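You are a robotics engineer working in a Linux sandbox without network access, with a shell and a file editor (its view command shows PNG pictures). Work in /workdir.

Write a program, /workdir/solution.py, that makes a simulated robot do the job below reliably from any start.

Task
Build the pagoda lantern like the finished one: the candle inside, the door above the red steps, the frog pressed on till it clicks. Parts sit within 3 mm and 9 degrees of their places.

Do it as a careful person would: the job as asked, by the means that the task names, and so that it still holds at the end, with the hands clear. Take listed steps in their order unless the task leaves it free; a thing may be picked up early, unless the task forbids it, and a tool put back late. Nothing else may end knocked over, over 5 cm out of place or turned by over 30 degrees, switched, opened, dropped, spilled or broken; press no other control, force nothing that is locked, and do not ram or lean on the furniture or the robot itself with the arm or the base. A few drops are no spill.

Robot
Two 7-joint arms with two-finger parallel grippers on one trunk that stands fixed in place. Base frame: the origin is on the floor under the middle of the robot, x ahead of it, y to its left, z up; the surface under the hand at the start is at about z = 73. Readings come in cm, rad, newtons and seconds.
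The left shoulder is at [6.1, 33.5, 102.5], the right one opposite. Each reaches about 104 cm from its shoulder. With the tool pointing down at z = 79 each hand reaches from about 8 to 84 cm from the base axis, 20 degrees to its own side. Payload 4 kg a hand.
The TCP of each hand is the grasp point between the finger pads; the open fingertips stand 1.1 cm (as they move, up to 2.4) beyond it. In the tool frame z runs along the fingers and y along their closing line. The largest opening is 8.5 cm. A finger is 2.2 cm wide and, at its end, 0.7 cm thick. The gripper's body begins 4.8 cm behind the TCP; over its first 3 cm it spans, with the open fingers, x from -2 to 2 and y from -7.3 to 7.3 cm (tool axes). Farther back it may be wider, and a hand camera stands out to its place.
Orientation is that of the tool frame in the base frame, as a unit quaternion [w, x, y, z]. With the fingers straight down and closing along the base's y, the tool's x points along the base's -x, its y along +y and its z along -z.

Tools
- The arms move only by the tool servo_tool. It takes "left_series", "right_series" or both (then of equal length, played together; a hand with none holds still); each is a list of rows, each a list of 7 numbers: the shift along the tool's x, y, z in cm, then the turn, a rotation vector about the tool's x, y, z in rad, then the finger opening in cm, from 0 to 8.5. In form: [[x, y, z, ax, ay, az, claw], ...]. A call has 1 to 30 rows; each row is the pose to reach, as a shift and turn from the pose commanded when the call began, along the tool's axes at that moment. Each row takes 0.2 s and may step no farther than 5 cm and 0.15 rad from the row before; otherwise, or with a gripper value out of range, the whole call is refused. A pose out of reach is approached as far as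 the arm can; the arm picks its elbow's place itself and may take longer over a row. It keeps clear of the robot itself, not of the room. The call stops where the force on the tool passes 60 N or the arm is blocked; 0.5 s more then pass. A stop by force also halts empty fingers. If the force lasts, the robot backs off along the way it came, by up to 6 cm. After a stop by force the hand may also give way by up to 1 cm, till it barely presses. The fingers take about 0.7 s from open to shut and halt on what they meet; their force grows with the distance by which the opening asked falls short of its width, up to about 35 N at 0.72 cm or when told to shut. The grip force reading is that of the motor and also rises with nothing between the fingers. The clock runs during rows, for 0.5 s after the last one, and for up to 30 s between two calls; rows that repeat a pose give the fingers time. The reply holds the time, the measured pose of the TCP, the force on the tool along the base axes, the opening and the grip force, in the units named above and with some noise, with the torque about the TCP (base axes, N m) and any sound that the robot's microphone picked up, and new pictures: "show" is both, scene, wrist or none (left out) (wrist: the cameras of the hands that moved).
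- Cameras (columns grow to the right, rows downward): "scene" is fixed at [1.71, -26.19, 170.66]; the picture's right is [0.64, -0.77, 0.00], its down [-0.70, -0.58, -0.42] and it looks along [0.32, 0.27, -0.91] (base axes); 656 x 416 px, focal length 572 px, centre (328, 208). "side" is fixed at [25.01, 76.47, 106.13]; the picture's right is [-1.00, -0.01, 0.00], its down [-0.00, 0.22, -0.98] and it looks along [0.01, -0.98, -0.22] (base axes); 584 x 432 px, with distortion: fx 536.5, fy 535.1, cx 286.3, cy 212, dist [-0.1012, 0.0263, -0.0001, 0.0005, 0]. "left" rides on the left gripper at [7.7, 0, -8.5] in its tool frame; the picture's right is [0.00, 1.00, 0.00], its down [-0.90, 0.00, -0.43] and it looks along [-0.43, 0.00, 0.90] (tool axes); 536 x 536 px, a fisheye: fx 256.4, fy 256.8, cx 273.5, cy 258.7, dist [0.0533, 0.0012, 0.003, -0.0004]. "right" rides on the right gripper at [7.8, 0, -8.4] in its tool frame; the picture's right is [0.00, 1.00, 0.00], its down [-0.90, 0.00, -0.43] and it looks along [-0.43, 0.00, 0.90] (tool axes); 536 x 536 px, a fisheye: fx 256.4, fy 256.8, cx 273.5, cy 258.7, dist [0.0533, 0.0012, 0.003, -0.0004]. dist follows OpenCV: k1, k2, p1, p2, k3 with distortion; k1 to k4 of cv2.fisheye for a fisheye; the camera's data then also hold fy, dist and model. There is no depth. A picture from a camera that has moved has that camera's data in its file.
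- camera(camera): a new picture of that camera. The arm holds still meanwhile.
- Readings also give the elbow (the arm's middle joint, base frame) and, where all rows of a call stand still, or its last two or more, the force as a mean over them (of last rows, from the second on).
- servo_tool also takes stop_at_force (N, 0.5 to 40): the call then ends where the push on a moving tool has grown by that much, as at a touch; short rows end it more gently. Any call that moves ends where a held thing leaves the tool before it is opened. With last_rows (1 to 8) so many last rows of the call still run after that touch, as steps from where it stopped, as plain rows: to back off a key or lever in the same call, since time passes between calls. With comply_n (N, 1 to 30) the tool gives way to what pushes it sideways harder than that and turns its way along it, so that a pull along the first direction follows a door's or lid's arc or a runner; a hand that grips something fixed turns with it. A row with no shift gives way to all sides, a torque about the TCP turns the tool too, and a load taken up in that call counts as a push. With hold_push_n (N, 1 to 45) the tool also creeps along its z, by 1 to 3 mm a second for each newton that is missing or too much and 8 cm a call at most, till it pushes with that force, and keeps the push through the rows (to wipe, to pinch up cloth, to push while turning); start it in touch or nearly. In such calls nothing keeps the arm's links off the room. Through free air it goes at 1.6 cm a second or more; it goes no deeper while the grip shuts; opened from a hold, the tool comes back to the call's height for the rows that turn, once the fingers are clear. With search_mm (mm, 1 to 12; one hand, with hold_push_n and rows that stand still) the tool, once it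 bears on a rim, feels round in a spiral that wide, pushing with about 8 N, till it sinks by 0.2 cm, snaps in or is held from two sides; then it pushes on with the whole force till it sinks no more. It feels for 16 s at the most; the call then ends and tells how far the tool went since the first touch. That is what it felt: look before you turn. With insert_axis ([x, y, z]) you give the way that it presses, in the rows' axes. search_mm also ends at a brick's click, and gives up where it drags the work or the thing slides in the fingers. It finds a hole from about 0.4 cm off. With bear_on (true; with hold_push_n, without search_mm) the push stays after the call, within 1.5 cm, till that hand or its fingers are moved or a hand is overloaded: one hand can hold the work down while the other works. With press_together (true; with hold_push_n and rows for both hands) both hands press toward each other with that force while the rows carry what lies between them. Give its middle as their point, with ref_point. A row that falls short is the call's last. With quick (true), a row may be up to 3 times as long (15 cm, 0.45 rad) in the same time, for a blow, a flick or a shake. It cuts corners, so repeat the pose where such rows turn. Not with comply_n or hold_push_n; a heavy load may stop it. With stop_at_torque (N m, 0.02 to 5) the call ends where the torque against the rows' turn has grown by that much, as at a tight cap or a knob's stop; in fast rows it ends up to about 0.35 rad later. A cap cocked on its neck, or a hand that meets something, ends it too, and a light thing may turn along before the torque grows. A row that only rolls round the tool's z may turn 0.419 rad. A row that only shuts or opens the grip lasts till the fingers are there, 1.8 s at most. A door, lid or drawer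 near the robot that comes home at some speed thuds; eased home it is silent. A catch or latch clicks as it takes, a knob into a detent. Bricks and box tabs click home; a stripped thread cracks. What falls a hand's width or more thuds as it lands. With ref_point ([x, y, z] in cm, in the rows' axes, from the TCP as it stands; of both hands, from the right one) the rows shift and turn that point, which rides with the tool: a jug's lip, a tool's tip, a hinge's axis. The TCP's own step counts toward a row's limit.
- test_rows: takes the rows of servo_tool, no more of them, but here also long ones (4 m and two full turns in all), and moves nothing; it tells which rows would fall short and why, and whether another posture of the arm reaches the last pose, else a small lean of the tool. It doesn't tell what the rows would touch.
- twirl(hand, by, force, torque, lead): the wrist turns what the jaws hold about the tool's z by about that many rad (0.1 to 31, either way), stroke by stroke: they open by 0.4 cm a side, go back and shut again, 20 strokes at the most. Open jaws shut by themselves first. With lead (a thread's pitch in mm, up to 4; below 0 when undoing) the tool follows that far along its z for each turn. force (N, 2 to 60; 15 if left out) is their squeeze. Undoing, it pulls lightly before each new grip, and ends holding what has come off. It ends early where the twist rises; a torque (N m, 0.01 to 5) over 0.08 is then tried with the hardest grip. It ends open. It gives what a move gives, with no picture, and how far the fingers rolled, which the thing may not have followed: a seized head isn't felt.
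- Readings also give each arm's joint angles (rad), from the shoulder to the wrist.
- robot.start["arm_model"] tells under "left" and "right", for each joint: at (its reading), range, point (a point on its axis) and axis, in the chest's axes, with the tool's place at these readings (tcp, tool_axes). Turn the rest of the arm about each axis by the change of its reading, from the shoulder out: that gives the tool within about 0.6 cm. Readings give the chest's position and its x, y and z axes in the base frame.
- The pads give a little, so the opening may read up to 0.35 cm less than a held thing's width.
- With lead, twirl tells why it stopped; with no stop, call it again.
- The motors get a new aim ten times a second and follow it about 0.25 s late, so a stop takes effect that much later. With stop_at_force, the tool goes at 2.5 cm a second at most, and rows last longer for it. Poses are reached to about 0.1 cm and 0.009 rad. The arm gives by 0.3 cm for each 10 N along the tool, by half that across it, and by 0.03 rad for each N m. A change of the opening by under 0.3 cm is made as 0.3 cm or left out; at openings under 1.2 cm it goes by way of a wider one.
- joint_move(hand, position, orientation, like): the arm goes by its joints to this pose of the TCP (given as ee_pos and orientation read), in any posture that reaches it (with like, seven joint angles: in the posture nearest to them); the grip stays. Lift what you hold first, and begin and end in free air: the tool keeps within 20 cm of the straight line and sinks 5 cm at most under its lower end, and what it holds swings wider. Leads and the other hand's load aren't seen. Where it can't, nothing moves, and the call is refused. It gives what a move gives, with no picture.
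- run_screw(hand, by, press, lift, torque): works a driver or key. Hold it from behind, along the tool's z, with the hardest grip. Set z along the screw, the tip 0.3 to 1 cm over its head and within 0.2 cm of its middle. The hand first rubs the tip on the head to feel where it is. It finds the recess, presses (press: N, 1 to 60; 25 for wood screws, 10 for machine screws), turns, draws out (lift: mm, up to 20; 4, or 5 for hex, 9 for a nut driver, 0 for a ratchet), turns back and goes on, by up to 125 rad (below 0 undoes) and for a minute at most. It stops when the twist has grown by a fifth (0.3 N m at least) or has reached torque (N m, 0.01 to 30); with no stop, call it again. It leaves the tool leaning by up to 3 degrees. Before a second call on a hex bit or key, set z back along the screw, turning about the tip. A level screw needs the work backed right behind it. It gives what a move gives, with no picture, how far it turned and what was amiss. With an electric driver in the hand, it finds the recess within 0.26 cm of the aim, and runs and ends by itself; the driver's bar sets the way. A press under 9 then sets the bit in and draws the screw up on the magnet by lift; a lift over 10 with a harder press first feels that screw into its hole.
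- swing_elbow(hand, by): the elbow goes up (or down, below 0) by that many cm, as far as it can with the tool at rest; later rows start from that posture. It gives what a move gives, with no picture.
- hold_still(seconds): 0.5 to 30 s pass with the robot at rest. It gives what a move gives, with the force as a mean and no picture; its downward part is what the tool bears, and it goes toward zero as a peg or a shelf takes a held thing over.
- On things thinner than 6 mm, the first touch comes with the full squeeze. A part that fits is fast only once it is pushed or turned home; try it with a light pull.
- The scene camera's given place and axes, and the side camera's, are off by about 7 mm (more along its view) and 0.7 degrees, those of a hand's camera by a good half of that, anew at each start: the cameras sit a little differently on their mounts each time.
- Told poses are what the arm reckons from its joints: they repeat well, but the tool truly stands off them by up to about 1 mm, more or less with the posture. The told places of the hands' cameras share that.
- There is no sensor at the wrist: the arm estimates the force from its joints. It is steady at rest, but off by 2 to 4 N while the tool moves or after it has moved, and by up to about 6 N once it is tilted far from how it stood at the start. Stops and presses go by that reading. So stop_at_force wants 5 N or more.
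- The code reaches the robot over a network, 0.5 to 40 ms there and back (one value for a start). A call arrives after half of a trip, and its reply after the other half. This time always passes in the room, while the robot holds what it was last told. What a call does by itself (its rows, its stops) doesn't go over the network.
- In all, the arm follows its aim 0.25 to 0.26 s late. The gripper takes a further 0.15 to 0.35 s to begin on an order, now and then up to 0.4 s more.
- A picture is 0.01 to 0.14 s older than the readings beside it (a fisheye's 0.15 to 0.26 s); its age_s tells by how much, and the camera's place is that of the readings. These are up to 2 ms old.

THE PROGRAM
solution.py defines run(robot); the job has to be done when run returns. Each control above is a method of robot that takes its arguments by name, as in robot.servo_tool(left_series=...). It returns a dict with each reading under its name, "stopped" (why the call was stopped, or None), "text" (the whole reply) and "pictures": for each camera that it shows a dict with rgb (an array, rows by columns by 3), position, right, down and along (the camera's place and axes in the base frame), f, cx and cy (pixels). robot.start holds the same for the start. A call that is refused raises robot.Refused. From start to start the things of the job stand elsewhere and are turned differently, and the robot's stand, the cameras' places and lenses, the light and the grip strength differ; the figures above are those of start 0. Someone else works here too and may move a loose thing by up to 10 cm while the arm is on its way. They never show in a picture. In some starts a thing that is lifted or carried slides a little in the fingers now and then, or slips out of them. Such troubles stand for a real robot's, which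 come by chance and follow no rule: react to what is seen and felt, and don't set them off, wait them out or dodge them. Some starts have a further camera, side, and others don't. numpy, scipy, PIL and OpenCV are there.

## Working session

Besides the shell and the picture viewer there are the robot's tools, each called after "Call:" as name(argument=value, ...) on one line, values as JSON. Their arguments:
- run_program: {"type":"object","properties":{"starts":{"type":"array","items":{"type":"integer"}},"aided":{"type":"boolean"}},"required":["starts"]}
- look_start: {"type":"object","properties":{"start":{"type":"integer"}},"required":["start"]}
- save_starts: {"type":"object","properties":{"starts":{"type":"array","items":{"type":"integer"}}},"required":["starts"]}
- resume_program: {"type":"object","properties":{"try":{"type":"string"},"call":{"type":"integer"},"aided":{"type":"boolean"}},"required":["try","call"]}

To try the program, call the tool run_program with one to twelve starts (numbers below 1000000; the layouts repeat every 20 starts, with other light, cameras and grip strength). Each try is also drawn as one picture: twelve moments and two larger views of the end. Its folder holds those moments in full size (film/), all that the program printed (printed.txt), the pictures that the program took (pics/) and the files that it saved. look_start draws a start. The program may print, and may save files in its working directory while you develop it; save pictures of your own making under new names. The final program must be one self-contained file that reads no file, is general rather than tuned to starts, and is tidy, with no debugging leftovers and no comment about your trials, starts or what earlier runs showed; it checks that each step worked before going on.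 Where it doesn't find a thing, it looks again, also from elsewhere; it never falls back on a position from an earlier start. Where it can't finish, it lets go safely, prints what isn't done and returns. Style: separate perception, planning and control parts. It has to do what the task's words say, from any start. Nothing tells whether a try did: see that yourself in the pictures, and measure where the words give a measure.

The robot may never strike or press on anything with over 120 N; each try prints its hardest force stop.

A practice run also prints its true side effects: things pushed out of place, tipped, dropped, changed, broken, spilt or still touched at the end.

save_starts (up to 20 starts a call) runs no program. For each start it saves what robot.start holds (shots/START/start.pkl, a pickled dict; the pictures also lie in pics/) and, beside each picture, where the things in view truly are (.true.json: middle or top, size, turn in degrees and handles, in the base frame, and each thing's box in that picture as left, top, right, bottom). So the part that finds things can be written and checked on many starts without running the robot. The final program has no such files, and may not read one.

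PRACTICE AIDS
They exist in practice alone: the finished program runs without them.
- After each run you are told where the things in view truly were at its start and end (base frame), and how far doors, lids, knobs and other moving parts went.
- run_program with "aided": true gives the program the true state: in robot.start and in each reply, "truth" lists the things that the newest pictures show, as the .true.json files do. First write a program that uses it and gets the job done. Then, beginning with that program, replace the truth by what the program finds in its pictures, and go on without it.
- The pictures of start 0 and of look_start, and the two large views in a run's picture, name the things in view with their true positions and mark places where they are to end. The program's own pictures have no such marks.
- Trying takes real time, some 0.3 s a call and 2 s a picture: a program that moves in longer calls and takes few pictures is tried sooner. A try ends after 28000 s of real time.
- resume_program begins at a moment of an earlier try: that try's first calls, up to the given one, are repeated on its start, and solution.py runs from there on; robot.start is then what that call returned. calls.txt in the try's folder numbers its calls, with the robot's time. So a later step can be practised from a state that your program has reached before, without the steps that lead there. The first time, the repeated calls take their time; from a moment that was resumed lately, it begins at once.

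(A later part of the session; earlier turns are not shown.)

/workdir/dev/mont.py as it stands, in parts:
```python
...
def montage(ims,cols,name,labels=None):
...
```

```bash
cd /workdir; ls; ls dev runs; wc -l dev/*.py; cat dev/base.py dev/cam.py
```

```text
dev
lst.py
pics
runs
shots
solution.py
start0
t.py
dev:
__pycache__
base.py
calib.py
cam.py
fix0.pkl
geo.py
mont.py

runs:
002_start0
003_start0
004_start4
005_start24
005_start4
005_start5
005_start6
006_start44
007_start4
009_start1
009_start10
009_start11
009_start12
009_start2
009_start34
009_start8
009_start9
   33 dev/base.py
   41 dev/calib.py
   31 dev/cam.py
   56 dev/geo.py
    9 dev/mont.py
  170 total
import numpy as np, pickle, time
from scipy.spatial.transform import Rotation as Rot
DOWN=np.diag([-1.,1,-1])
def rz(a): return Rot.from_rotvec([0,0,a]).as_matrix()
def down(yaw,pitch=0.): return rz(yaw)@DOWN@Rot.from_rotvec([0,pitch,0]).as_matrix()
class Dev:
    def __init__(s,robot):
        s.r=robot; s.last=robot.start; s.open={'left':8.5,'right':8.5}; s.shots=[]
    def pose(s,h):
        q=s.last[h+'_orientation']; return np.array(s.last[h+'_ee_pos'],float),Rot.from_quat([*q[1:],q[0]]).as_matrix()
    def yaw(s,h):
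        R=s.pose(h)[1]; return np.arctan2(-R[0,1],R[1,1])
    def move(s,h,p,R=None,grip=None,step=4.,show=None,**kw):
        if grip is not None: s.open[h]=grip
        while True:
            p0,R0=s.pose(h)
            d=R0.T@(np.array(p)-p0); rv=Rot.from_matrix(R0.T@(R if R is not None else R0)).as_rotvec()
            n=int(max(1,np.ceil(np.linalg.norm(d)/step),np.ceil(np.linalg.norm(rv)/.14)))
            rows=[[*map(float,d*k/n),*map(float,rv*k/n),s.open[h]] for k in range(1,min(n,28)+1)]
            rows+=[rows[-1]]*2
            s.last=s.r.servo_tool(**{h+'_series':rows},**kw)
            if s.last['stopped'] and 'as was asked' not in s.last['stopped']: print('STOPPED',s.last['stopped'][:90])
            if n<=28 or s.last['stopped']: break
        e=s.pose(h)[0]-p
        if np.linalg.norm(e)>.6 and not s.last['stopped']: print('short',h,p,e)
        return s.last
    def shot(s,h,tag=''):
        r=s.r.camera(camera=h)
        pic=r['pictures'][h]
        s.shots.append(dict(hand=h,tag=tag,pic=pic,pose=s.pose(h),truth=r.get('truth'),q=s.last[h+'_joint angles'],w=s.last[h+'_grip_width']))
        return r
    def save(s,name='shots.pkl'):
        pickle.dump(s.shots,open(name,'wb'))
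import numpy as np, cv2
from scipy.spatial.transform import Rotation as Rot
from scipy.optimize import least_squares
class View:
    def __init__(s,pic,fix=np.zeros(6)):
        s.pic=pic; s.rgb=pic['rgb']
        s.R0=np.column_stack([pic['right'],pic['down'],pic['along']]); u,_,vt=np.linalg.svd(s.R0); s.R0=u@vt
        s.p0=np.array(pic['position'],float)
        s.f=np.array([pic['f'],pic.get('fy',pic['f'])]); s.c=np.array([pic['cx'],pic['cy']])
        s.dist=np.array(pic.get('dist',[0]*5),float); s.fish=pic.get('model')=='fisheye'
        s.set(fix)
    def set(s,fix):
        s.p=s.p0+s.R0@fix[:3]; s.R=s.R0@Rot.from_rotvec(fix[3:6]).as_matrix()
    def project(s,P):
        q=(np.asarray(P,float)-s.p)@s.R
        if s.fish:
            r=np.hypot(q[...,0],q[...,1])+1e-12; t=np.arctan2(r,q[...,2]); t2=t*t; k=s.dist
            return q[...,:2]*(t*(1+t2*(k[0]+t2*(k[1]+t2*(k[2]+t2*k[3]))))/r)[...,None]*s.f+s.c
        x=q[...,:2]/q[...,2:]; r2=(x**2).sum(-1,keepdims=True); k=s.dist
        return x*(1+r2*(k[0]+r2*(k[1]+r2*k[4])))*s.f+s.c
    def local(s,uv):
        x=(np.asarray(uv,float)-s.c)/s.f; r=np.linalg.norm(x,axis=-1)+1e-12; k=s.dist
        if s.fish:
            t=r.copy()
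            for _ in range(8):
                t2=t*t; t=r/(1+t2*(k[0]+t2*(k[1]+t2*(k[2]+t2*k[3]))))
            return np.concatenate([x*(np.sin(t)/r)[...,None],np.cos(t)[...,None]],-1)
        d=np.concatenate([x,np.ones_like(r)[...,None]],-1); return d/np.linalg.norm(d,axis=-1,keepdims=True)
    def rays(s,uv): return s.local(uv)@s.R.T
    def onplane(s,uv,z):
        d=s.rays(uv); return s.p+d*((z-s.p[2])/d[...,2])[...,None]
```

```bash
cd /workdir; cat dev/geo.py dev/calib.py dev/mont.py; cat lst.py
```

```text
import numpy as np, cv2
from scipy.spatial.transform import Rotation as Rot
WOOD,STONE,WHITE,RED,TAN,SAGE,JADE,MOSS,LIME,DARK,OTHER=range(11)
PAL=np.array([(120,80,50),(230,190,130),(255,255,255),(255,0,0),(190,190,40),(130,190,130),(0,160,130),(0,90,0),(150,255,0),(0,0,0),(90,90,200),(255,0,255)],np.uint8)
def pose(p=(0,0,0),R=np.eye(3)):
    T=np.eye(4); T[:3,:3]=R; T[:3,3]=p; return T
def rz(a): return Rot.from_rotvec([0,0,a]).as_matrix()
def apply(T,P): return P@T[:3,:3].T+T[:3,3]
def ring(z,half,r):
    n=7 if r>1 else 4 if r>0 else 1
    a=np.linspace(0,np.pi/2,n); q=np.column_stack([half-r+r*np.cos(a),half-r+r*np.sin(a),np.full(n,z)])
    return np.vstack([q@rz(k*np.pi/2).T for k in range(4)])
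def block(z0,z1,half,corner=0,bevel=0):
    rs=[ring(z0,half,corner),ring(z1-bevel,half,corner)]
    if bevel: rs+=[ring(z1-.3*bevel,half-.3*bevel,max(corner-.3*bevel,.05)),ring(z1,half-bevel,max(corner-bevel,.05))]
    return np.vstack(rs)
def box(x,y,z): return np.array([(a,b,c) for a in x for b in y for c in z],float)
def eaves(half,corner,lift,lip,neck,zneck):
    t=np.linspace(0,half-corner,4); a=np.linspace(0,np.pi/4,3)[1:]
    edge=np.vstack([np.column_stack([np.full(4,half),t]),half-corner+corner*np.column_stack([np.cos(a),np.sin(a)])])
    rise=lift*(edge[:,1]/edge[-1,1])**2.5
    secs=[]
    for e,r in zip(edge,rise):
        u=e/np.abs(e).max()
        secs.append([[*(e-lip/2*u),r],[*(e-.15*lip*u),r+.15*lip],[*e,r+lip/2],[*(e-.15*lip*u),r+.85*lip],[*(e-lip/2*u),r+lip],[*(neck*u),0],[*(neck*u),zneck*.9]])
    secs=np.array(secs); m=secs[:,:,[1,0,2]]
    pieces=[np.vstack([*secs[:2],*secs[:2]*[1,-1,1]]),np.vstack(secs[1:3]),np.vstack(m[1:3]),np.vstack([*secs[2:],*m[2:]])]
    return [p@rz(k*np.pi/2).T for k in range(4) for p in pieces]
def blob(c,r,pitch=0):
    a,b=np.meshgrid(np.linspace(0,2*np.pi,8,endpoint=False),np.linspace(-1.2,1.2,5))
    s=np.stack([np.cos(a)*np.cos(b),np.sin(a)*np.cos(b),np.sin(b)],-1).reshape(-1,3)
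    return (s*r)@Rot.from_rotvec([0,-pitch,0]).as_matrix().T+c
DIM=dict(
 plinth=dict(half=5.5,corner=.9,top=1.3,bevel=.25,tier=3.9,tiertop=2.6),
 column=dict(half=2.1,corner=.3,top=4.4,bevel=.2),
 floor=dict(half=2.9,corner=.5,top=2.3,bevel=.2,waist=1.1,foot=2.05,rim=2.08,rimtop=3.,well=1.68),
 candle=dict(half=1.55,top=2.3),
 chamber=dict(half=2.7,top=5.4,peg=1.,pegtop=6.5),
 large=dict(half=5.2,corner=.7,lift=1.1,lip=.55),
 storey=dict(half=1.6,corner=.2,top=3.,bevel=.15),
 small=dict(half=3.7,corner=.55,lift=.9,lip=.5),
 frog=dict(half=1.68,top=1.55,bevel=.7))
def build(k,**o):
    from types import SimpleNamespace as N
    d=N(**{**DIM[k],**o})
    if k=='plinth': return [(STONE,block(0,d.top,d.half,d.corner,d.bevel)),(STONE,block(d.top,d.tiertop,d.tier,.6,.2)),(RED,np.vstack([box((3.9,5.4),(-1.7,1.7),(d.top,1.7)),box((3.9,4.3),(-1.7,1.7),(2.6,))])),(STONE,block(2.6,3.7,1.2,.3,.2))]
    if k=='column': return [(STONE,block(0,d.top,d.half,d.corner,d.bevel)),(STONE,block(4.4,5.5,.9,.25,.25))]
    if k=='floor': return [(STONE,np.vstack([ring(0,d.foot,.3),block(d.waist,d.top,d.half,d.corner,d.bevel)])),(TAN,block(2.3,d.rimtop,d.rim,.05)),(STONE,ring(d.rimtop+.01,d.well,d.well))]
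    if k=='candle': return [(RED,block(0,d.top,d.half,d.half))]
    if k=='chamber': return [(WHITE,block(0,d.top,d.half)),(TAN,block(5.4,d.pegtop,d.peg,.15,.1))]
    if k=='large': return [(SAGE,p) for p in eaves(d.half,d.corner,d.lift,d.lip,2.,2.35)]+[(SAGE,block(2.2,3.5,2.,.3,.15)),(SAGE,block(3.5,4.6,.75,.2,.2))]
    if k=='storey': return [(WHITE,block(0,d.top,d.half,d.corner,d.bevel)),(WHITE,block(3.,4.1,.65,.15,.2))]
    if k=='small': return [(JADE,p) for p in eaves(d.half,d.corner,d.lift,d.lip,1.4,2.1)]+[(JADE,block(2.,3.3,1.4,.2,.1)),(TAN,blob((0,0,3.85),(.36,.36,.38)))]
    if k=='frog': return [(MOSS,np.vstack([ring(0,d.half-.2,d.half-.2),block(.35,d.top,d.half,d.half,d.bevel)])),(LIME,blob((-.1,0,2.4),(1.55,.6,.5),.6)),(LIME,blob((-.7,0,1.9),(.7,1.,.45)))]
TRUE={'lantern plinth':'plinth','lantern column':'column','lantern floor':'floor','red candle':'candle','lantern chamber':'chamber','large lantern roof':'large','upper lantern storey':'storey','small lantern roof':'small','frog finial':'frog'}
def truepose(t): return pose([*t['centre'][:2],t['foot_top_z'][0]],rz(np.radians(t['yaw']-90)))
from cam import *
import itertools
def ortho(v,c,z,half=16,res=.06):
    g=np.arange(-half,half,res); X,Y=np.meshgrid(c[0]+g,c[1]+g)
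    P=np.dstack([X,Y,np.full_like(X,z)]); uv=v.project(P).astype(np.float32)
    return cv2.remap(v.rgb,uv[...,0],uv[...,1],cv2.INTER_CUBIC),uv
def feats(v,c,z):
    im,uv=ortho(v,c,z)
    g=cv2.cvtColor(im,cv2.COLOR_RGB2GRAY)
    loc=v.local(uv[::4,::4]); ok=(loc[...,2]>.6)&(loc[...,1]<.15)|((loc[...,1]<.35)&(abs(loc[...,0])<.25))
    m=cv2.resize(ok.astype(np.uint8),g.shape[::-1],interpolation=cv2.INTER_NEAREST)
    sift=cv2.SIFT_create(1500,contrastThreshold=.02,enable_precise_upscale=True)
    kp,de=sift.detectAndCompute(g,m)
    xy=np.float32([k.pt for k in kp])
    px=cv2.remap(uv,xy[:,:1],xy[:,1:],cv2.INTER_LINEAR)[:,0]
    return xy,px,de
def calibrate(pics,c,z=75,verbose=True,prior=1):
    V=[View(p) for p in pics]; F=[feats(v,c,z) for v in V]
    M=[]
    for i,j in itertools.combinations(range(len(V)),2):
        m=cv2.BFMatcher().knnMatch(F[i][2],F[j][2],k=2)
        m=[(a.queryIdx,a.trainIdx) for a,b in m if a.distance<.75*b.distance]
        if not m: continue
        a,b=np.array(m).T; ok=np.linalg.norm(F[i][0][a]-F[j][0][b],axis=1)*.06<3.5
        M.append((i,j,V[i].local(F[i][1][a[ok]]),V[j].local(F[j][1][b[ok]])))
    def res(x,pr=True):
        for v in V: v.set(x)
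        out=[]
        for i,j,a,b in M:
            a=a@V[i].R.T; b=b@V[j].R.T; t=V[j].p-V[i].p
            e=np.cross(a,b)@t
            out.append(e/np.sqrt((np.cross(t,a)**2).sum(1)+(np.cross(t,b)**2).sum(1))*256*1.41)
        if pr: out.append(prior*x/np.array([.4]*3+[.007]*3)*.3)
        return np.concatenate(out) if pr else out
    x=np.zeros(6)
    for fs in (3,.5): x=least_squares(res,x,loss='cauchy',f_scale=fs,x_scale=[1,1,1,.02,.02,.02]).x
    if verbose:
        r=res(x,False)
        if verbose>1: print([(i,j,len(a),round(float(np.median(e)),2)) for (i,j,a,b),e in zip(M,r) if len(a)])
        r=np.concatenate(r); print('n',len(r),'med',np.median(abs(r)).round(2),'fix',x[:3].round(3),np.degrees(x[3:]).round(2))
    return x
import numpy as np, cv2
def montage(ims,cols,name,labels=None):
    h=max(i.shape[0] for i in ims); w=max(i.shape[1] for i in ims)
    rows=-(-len(ims)//cols); W=np.zeros((rows*h,cols*w,3),np.uint8)
    for k,i in enumerate(ims):
        i=np.ascontiguousarray(i if i.ndim==3 else np.dstack([i]*3)).copy()
        if labels: cv2.putText(i,str(labels[k]),(3,14),0,.5,(255,255,0),1)
        W[k//cols*h:k//cols*h+i.shape[0],k%cols*w:k%cols*w+i.shape[1]]=i
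    cv2.imwrite(name,W[...,::-1])
import json,glob,pickle,os
import numpy as np
names=['lantern plinth','lantern column','lantern floor','red candle','lantern chamber','large lantern roof','upper lantern storey','small lantern roof','frog finial','finished pagoda lantern']
print([n[-8:] for n in names])
for s in range(20):
    th={}
    for f in glob.glob(f'shots/{s}/pics/*.true.json'):
        for t in json.load(open(f))['things']: th[t['name']]=t
    print('%2d'%s,' | '.join('%4.0f %4.0f %4.0f'%(*th[n]['centre'][:2],th[n]['yaw']) if n in th else '      ?       ' for n in names), set(t['tilt'] for t in th.values()), set(t['foot_top_z'][0] for t in th.values()), set(th)-set(names))
```

```bash
cd /workdir; cat solution.py
```

```text
import sys; sys.path.insert(0,'/workdir/dev')
from base import *
def ext(w): return 1.1+np.sqrt(5.75**2-(w/2-.55)**2)-4.4
P=[('lantern column',4.2,1.5),('lantern floor',5.8,.4),('red candle',3.1,1.0),('lantern chamber',5.4,2.0),('large lantern roof',4.0,2.45),('upper lantern storey',3.2,.6),('small lantern roof',2.8,2.15),('frog finial',3.4,.2)]
def run(robot):
    d=Dev(robot); h='right'; rad=np.radians
    rng=np.random.default_rng(int(robot.start['pictures']['left']['rgb'].sum()))
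    T={t['name']:t for t in robot.start['truth']}
    def upd():
        for t in d.last['truth']: T[t['name']]=t
    d.move('left',[*d.pose('left')[0][:2],110],down(0))
    d.move('left',[30,50,110],down(rad(60)))
    d.move('right',[*d.pose('right')[0][:2],110],down(0))
    def survey(tag):
        for x,y,yaw in ((42,-24,0),(42,-4,0),(40,16,0)):
            d.move(h,[x,y,108],down(rad(yaw),rad(-15))); d.shot(h,tag); upd()
    survey('survey')
    S=T['finished pagoda lantern']['centre']; c=[S[0]-21,min(T['lantern plinth']['centre'][1],S[1]-14)]
    d.move(h,[*c,108],down(0))
    for y,p,z in ((0,20,86),(0,-20,88),(-90,0,86),(-180,0,86),(-90,0,92)):
        d.move(h,[*c,z],down(rad(y),rad(p))); d.shot(h,'cal')
    d.move(h,[*c,107],down(rad(-30)))
    mode=rng.integers(3)
    for name,w,tip in P:
        upd(); t=T[name]; c=t['centre']
        if c[0]>S[0]-3 or np.hypot(c[0]-6,c[1]+33.5)>63 or np.hypot(c[0]-6,c[1]+33.5)<27 or np.hypot(c[0]-S[0],c[1]-S[1])<15 or t['tilt']>3: continue
        y=(t['yaw']+60)%90-60
        d.move(h,[c[0],c[1],107],down(rad(y)),grip=min(8.5,w+2))
        z=73+tip+ext(w)
        d.move(h,[c[0],c[1],z+6],down(rad(y))); d.shot(h,'pre '+name)
        d.move(h,[c[0],c[1],z+1],down(rad(y)))
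        d.move(h,[c[0],c[1],z],down(rad(y)),stop_at_force=6)
        d.last=robot.servo_tool(right_series=[[0,0,0,0,0,0,w-.8]]); d.open[h]=w-.8
        d.move(h,[c[0],c[1],z+6],down(rad(y))); d.shot(h,'held '+name)
        if mode<2 and 'roof' not in name: H,pit=3.,rng.uniform(48,62)
        else: H,pit=rng.choice([10,18,26]),rng.uniform(0,6)
        d.move(h,[c[0],c[1],z+H],down(rad(y),rad(pit))) if pit<10 else (d.move(h,[c[0],c[1],z+12],down(rad(y),rad(-40))),d.move(h,[c[0],c[1],z+5],down(rad(y),rad(-50)),stop_at_force=6))
        d.last=robot.servo_tool(right_series=[[0,0,0,0,0,0,8.5]]*6); d.open[h]=8.5; heard=d.last.get('heard')
        d.move(h,[c[0],c[1],max(z+H,90)]); d.move(h,[c[0],c[1],max(z+H,90)],down(rad(y))); upd(); t=T[name]
        print(name[-12:],H,round(pit),heard,'->',np.round(np.array(t['centre'])-c,1),'tilt',t['tilt'],'top',t['foot_top_z'])
        c=t['centre']
        if t['tilt']>5 and c[0]<S[0]-3 and c[2]>73 and np.hypot(c[0]-S[0],c[1]-S[1])>15:
            for yy in (0,-60): d.move(h,[c[0],c[1],84],down(rad(yy))); d.shot(h,'tipped '+name)
        d.move(h,[*d.pose(h)[0][:2],107])
    survey('survey2')
    d.save()
```

View /workdir/start0/pics/000_scene.png

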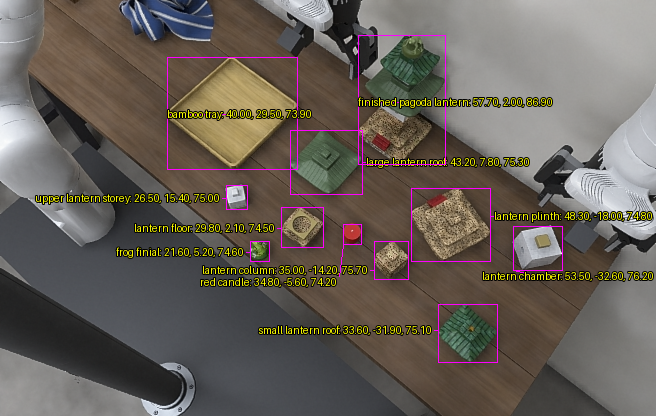

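```bash
cd /workdir; python lst.py; cat > t.py <<'E'
import sys; sys.path.insert(0,'dev')
import pickle; from mont import *
ims=[];lab=[]
for s in (1,2,8):
    S=pickle.load(open(f'runs/009_start{s}/shots.pkl','rb'))
    print(s,[x['tag'] for x in S])
    for x in S[:3]: ims.append(x['pic']['rgb']); lab.append(f"{s} {x['tag']}")
montage(ims,3,'pics/m.png',lab)
E
python t.py
```

```text
['n plinth', 'n column', 'rn floor', 'd candle', ' chamber', 'ern roof', 'n storey', 'ern roof', 'g finial', ' lantern']
 0   48  -18  159 |   35  -14 -100 |   30    2 -177 |   35   -6 -150 |   54  -33  142 |   43    8  -89 |   26   15  145 |   34  -32  -95 |   22    5 -178 |   58    2  -90 {0} {73.0} {'bamboo tray'}
 1   64   -4  -18 |   43   -1 -105 |   37   10 -132 |   36  -29  -27 |   39  -13    5 |   51   15  -89 |   37   18 -103 |   48  -21  -80 |   42   23  -95 |   68   12  -90 {0} {73.0} {'bamboo tray'}
 2   58   -4  -35 |   52    9  -62 |   40   -9  149 |   29   12   99 |   41    0   15 |   43   24  -95 |   31   26  -16 |   50  -19  -89 |   63  -18  -85 |   63   17  -90 {0} {73.0} {'bamboo tray'}
 3   42   -9  -55 |   61   -3  124 |   47    6 -126 |   66  -28  115 |   31  -26   85 |   48   20  -68 |   30   -1   49 |   44  -23  -82 |   36   25 -177 |   63   12  -90 {0} {73.0} {'bamboo tray'}
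 4   56   -3    2 |   49  -19  118 |   35   -1   21 |   38  -28   96 |   62  -19 -132 |   49   16  -79 |   36    9   -9 |   52  -29  -84 |   39  -21  136 |   63   12  -90 {0} {73.0} {'bamboo tray'}
 5   55    6   28 |   39   12 -108 |   25   22 -140 |   26  -20  118 |   32  -12 -148 |   44   23 -101 |   26    2 -139 |   54  -16 -124 |   36    2   35 |   58   22  -90 {0} {73.0} {'bamboo tray'}
 6   52  -11   14 |   36  -16  -53 |   40   -5   83 |   30   -8 -162 |   27  -22   -7 |   37   11  -97 |   25   14 -119 |   38  -26  -72 |   24   -3    7 |   58   12  -90 {0} {73.0} {'bamboo tray'}
 7   56   -4  -41 |   68  -12   78 |   41   12  117 |   40  -12  -51 |   38   -4  -35 |   54   14  -96 |   63   23   30 |   48  -28  -93 |   37  -22   61 |   68   12  -90 {0} {73.0} {'bamboo tray'}
 8   64    3  -14 |   44    1  177 |   50    9  -78 |   55  -10   74 |   48  -10   69 |   59   25  -99 |   40   26   32 |   54  -22  -73 |   44   17 -105 |   73   17  -90 {0} {73.0} {'bamboo tray'}
 9   60  -17  104 |   70  -30  119 |   43   -5  -94 |   34   -2 -156 |   40  -35 -166 |   52    7  -97 |   36   18  152 |   50  -32 -109 |   39  -15 -140 |   68    7  -90 {0} {73.0} {'bamboo tray'}
10   63   -8  -30 |   50    6 -114 |   48   16 -163 |   40   -9  -31 |   56  -23  178 |   60   12  -86 |   48   -8 -104 |   57  -32 -110 |   46  -23   65 |   73    7  -90 {0} {73.0} {'bamboo tray'}
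11   58   -3  -26 |   44  -12   99 |   40   -3   21 |   33   10  -50 |   37  -26  -79 |   50   14 -119 |   54   30 -138 |   61  -19  -66 |   39   18 -106 |   68   17  -90 {0} {73.0} {'bamboo tray'}
12   52   -1  -98 |   34   14  -89 |   36  -12  170 |   52   11  -92 |   39   -1  155 |   54   29  -95 |   38   26  140 |   46  -18  -73 |   48   18  -90 |   68   22  -90 {0} {73.0} {'bamboo tray'}
13   66  -23  180 |   49  -18   70 |   39   -3   82 |   40  -16   -7 |   37  -30 -157 |   51    4  -69 |   58   -9  -85 |   49  -35 -111 |   39   11 -130 |   68    2  -90 {0} {73.0} {'bamboo tray'}
14   57   -1  132 |   32   -0  137 |   30   25  -68 |   29  -14  118 |   37  -15   76 |   46   20  -69 |   44   -4  170 |   58  -22 -116 |   41    7  168 |   63   17  -90 {0} {73.0} {'bamboo tray'}
15   59  -16  110 |   46  -33 -180 |   40    8  136 |   53  -28   31 |   36  -39  -82 |   52    2  -71 |   46  -16  128 |   60  -37  -91 |   36  -14 -127 |   68    2  -90 {0} {73.0} {'bamboo tray'}
16   70   -9    5 |   68  -23   25 |   39   14 -116 |   55   -7  147 |   53  -16 -137 |   58    6  -62 |   44    3  -94 |   56  -30  -76 |   38  -10 -144 |   73    7  -90 {0} {73.0} {'bamboo tray'}
17   52   -5 -129 |   31  -28  145 |   32   14 -143 |   32  -20    1 |   38   -8   28 |   48   15  -72 |   38    3   20 |   47  -26 -104 |   60  -18  -42 |   63   12  -90 {0} {73.0} {'bamboo tray'}
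18   59  -18  -14 |   64   -4 -114 |   36   16  -34 |   47   -6  -28 |   48  -32  113 |   53    6  -70 |   48  -15  108 |   63  -31  -81 |   41  -23  114 |   68    7  -90 {0} {73.0} set()
19   56  -15  -11 |   38  -23  -71 |   26    0  -16 |   26  -18  166 |   36   -2  -34 |   42   10 -100 |   29   14  103 |   41  -33  -98 |   25   22  -28 |   58    7  -90 {0} {73.0} {'bamboo tray'}
1 ['survey', 'survey', 'survey', 'cal', 'cal', 'cal', 'cal', 'cal', 'pre lantern column', 'held lantern column', 'tipped lantern column', 'tipped lantern column', 'pre lantern floor', 'held lantern floor', 'pre red candle', 'held red candle', 'pre lantern chamber', 'held lantern chamber', 'tipped lantern chamber', 'tipped lantern chamber', 'pre upper lantern storey', 'held upper lantern storey', 'tipped upper lantern storey', 'tipped upper lantern storey', 'pre small lantern roof', 'held small lantern roof', 'survey2', 'survey2', 'survey2']
2 ['survey', 'survey', 'survey', 'cal', 'cal', 'cal', 'cal', 'cal', 'pre lantern floor', 'held lantern floor', 'pre red candle', 'held red candle', 'pre lantern chamber', 'held lantern chamber', 'tipped lantern chamber', 'tipped lantern chamber', 'pre small lantern roof', 'held small lantern roof', 'tipped small lantern roof', 'tipped small lantern roof', 'survey2', 'survey2', 'survey2']
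8 ['survey', 'survey', 'survey', 'cal', 'cal', 'cal', 'cal', 'cal', 'pre lantern column', 'held lantern column', 'tipped lantern column', 'tipped lantern column', 'pre lantern floor', 'held lantern floor', 'pre red candle', 'held red candle', 'pre lantern chamber', 'held lantern chamber', 'pre small lantern roof', 'held small lantern roof', 'survey2', 'survey2', 'survey2']
```

View /workdir/pics/m.png

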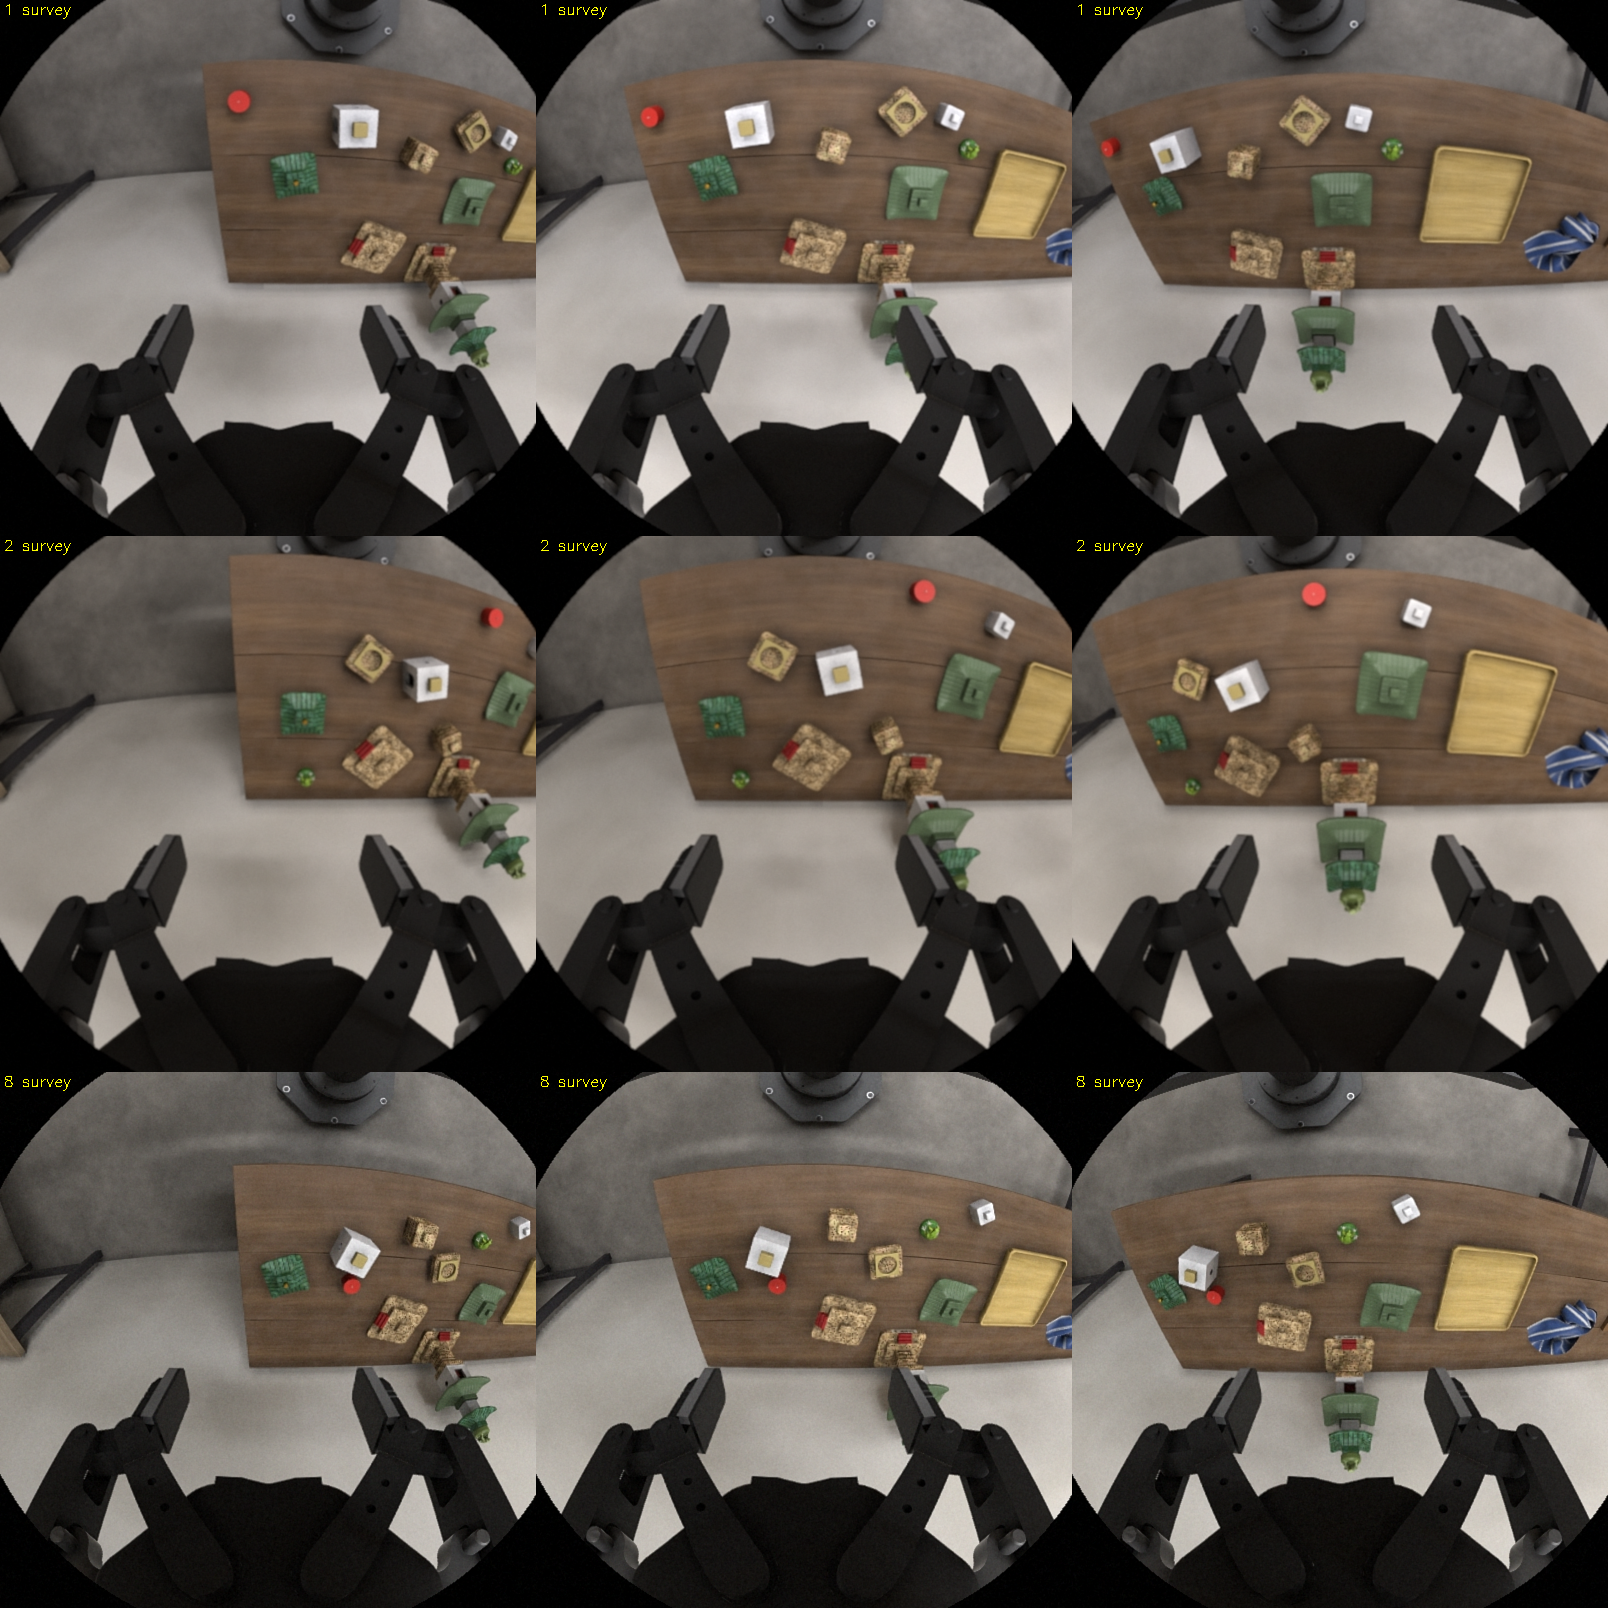

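```bash
cd /workdir; cat > t.py <<'E'
import sys; sys.path.insert(0,'dev')
import pickle; from mont import *
ims=[];lab=[]
S=pickle.load(open(f'runs/006_start44/shots.pkl','rb'))
print([x['tag'] for x in S])
for x in S:
    if x['tag'].split()[0] in('pre','grip','look','hover','after'): ims.append(cv2.resize(x['pic']['rgb'][20:440,60:480],(300,300),interpolation=cv2.INTER_AREA)); lab.append(x['tag'])
montage(ims,5,'pics/m.png',lab)
E
python t.py
```

```text
['pre lantern column', 'grip lantern column', 'look lantern column', 'hover lantern column', 'seated lantern column', 'after lantern column', 'pre lantern floor', 'grip lantern floor', 'look lantern floor', 'hover lantern floor', 'seated lantern floor', 'after lantern floor', 'pre red candle', 'grip red candle', 'look red candle', 'hover red candle', 'seated red candle', 'after red candle', 'pre lantern chamber', 'grip lantern chamber', 'look lantern chamber', 'hover lantern chamber', 'seated lantern chamber', 'after lantern chamber', 'pre large lantern roof', 'grip large lantern roof', 'look large lantern roof', 'hover large lantern roof', 'seated large lantern roof', 'after large lantern roof', 'pre upper lantern storey', 'grip upper lantern storey', 'look upper lantern storey', 'hover upper lantern storey', 'seated upper lantern storey', 'after upper lantern storey', 'pre small lantern roof', 'grip small lantern roof', 'look small lantern roof', 'hover small lantern roof', 'seated small lantern roof', 'after small lantern roof', 'pre frog finial', 'grip frog finial', 'look frog finial', 'hover frog finial', 'seated frog finial', 'after frog finial', 'hand', 'hand']
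```

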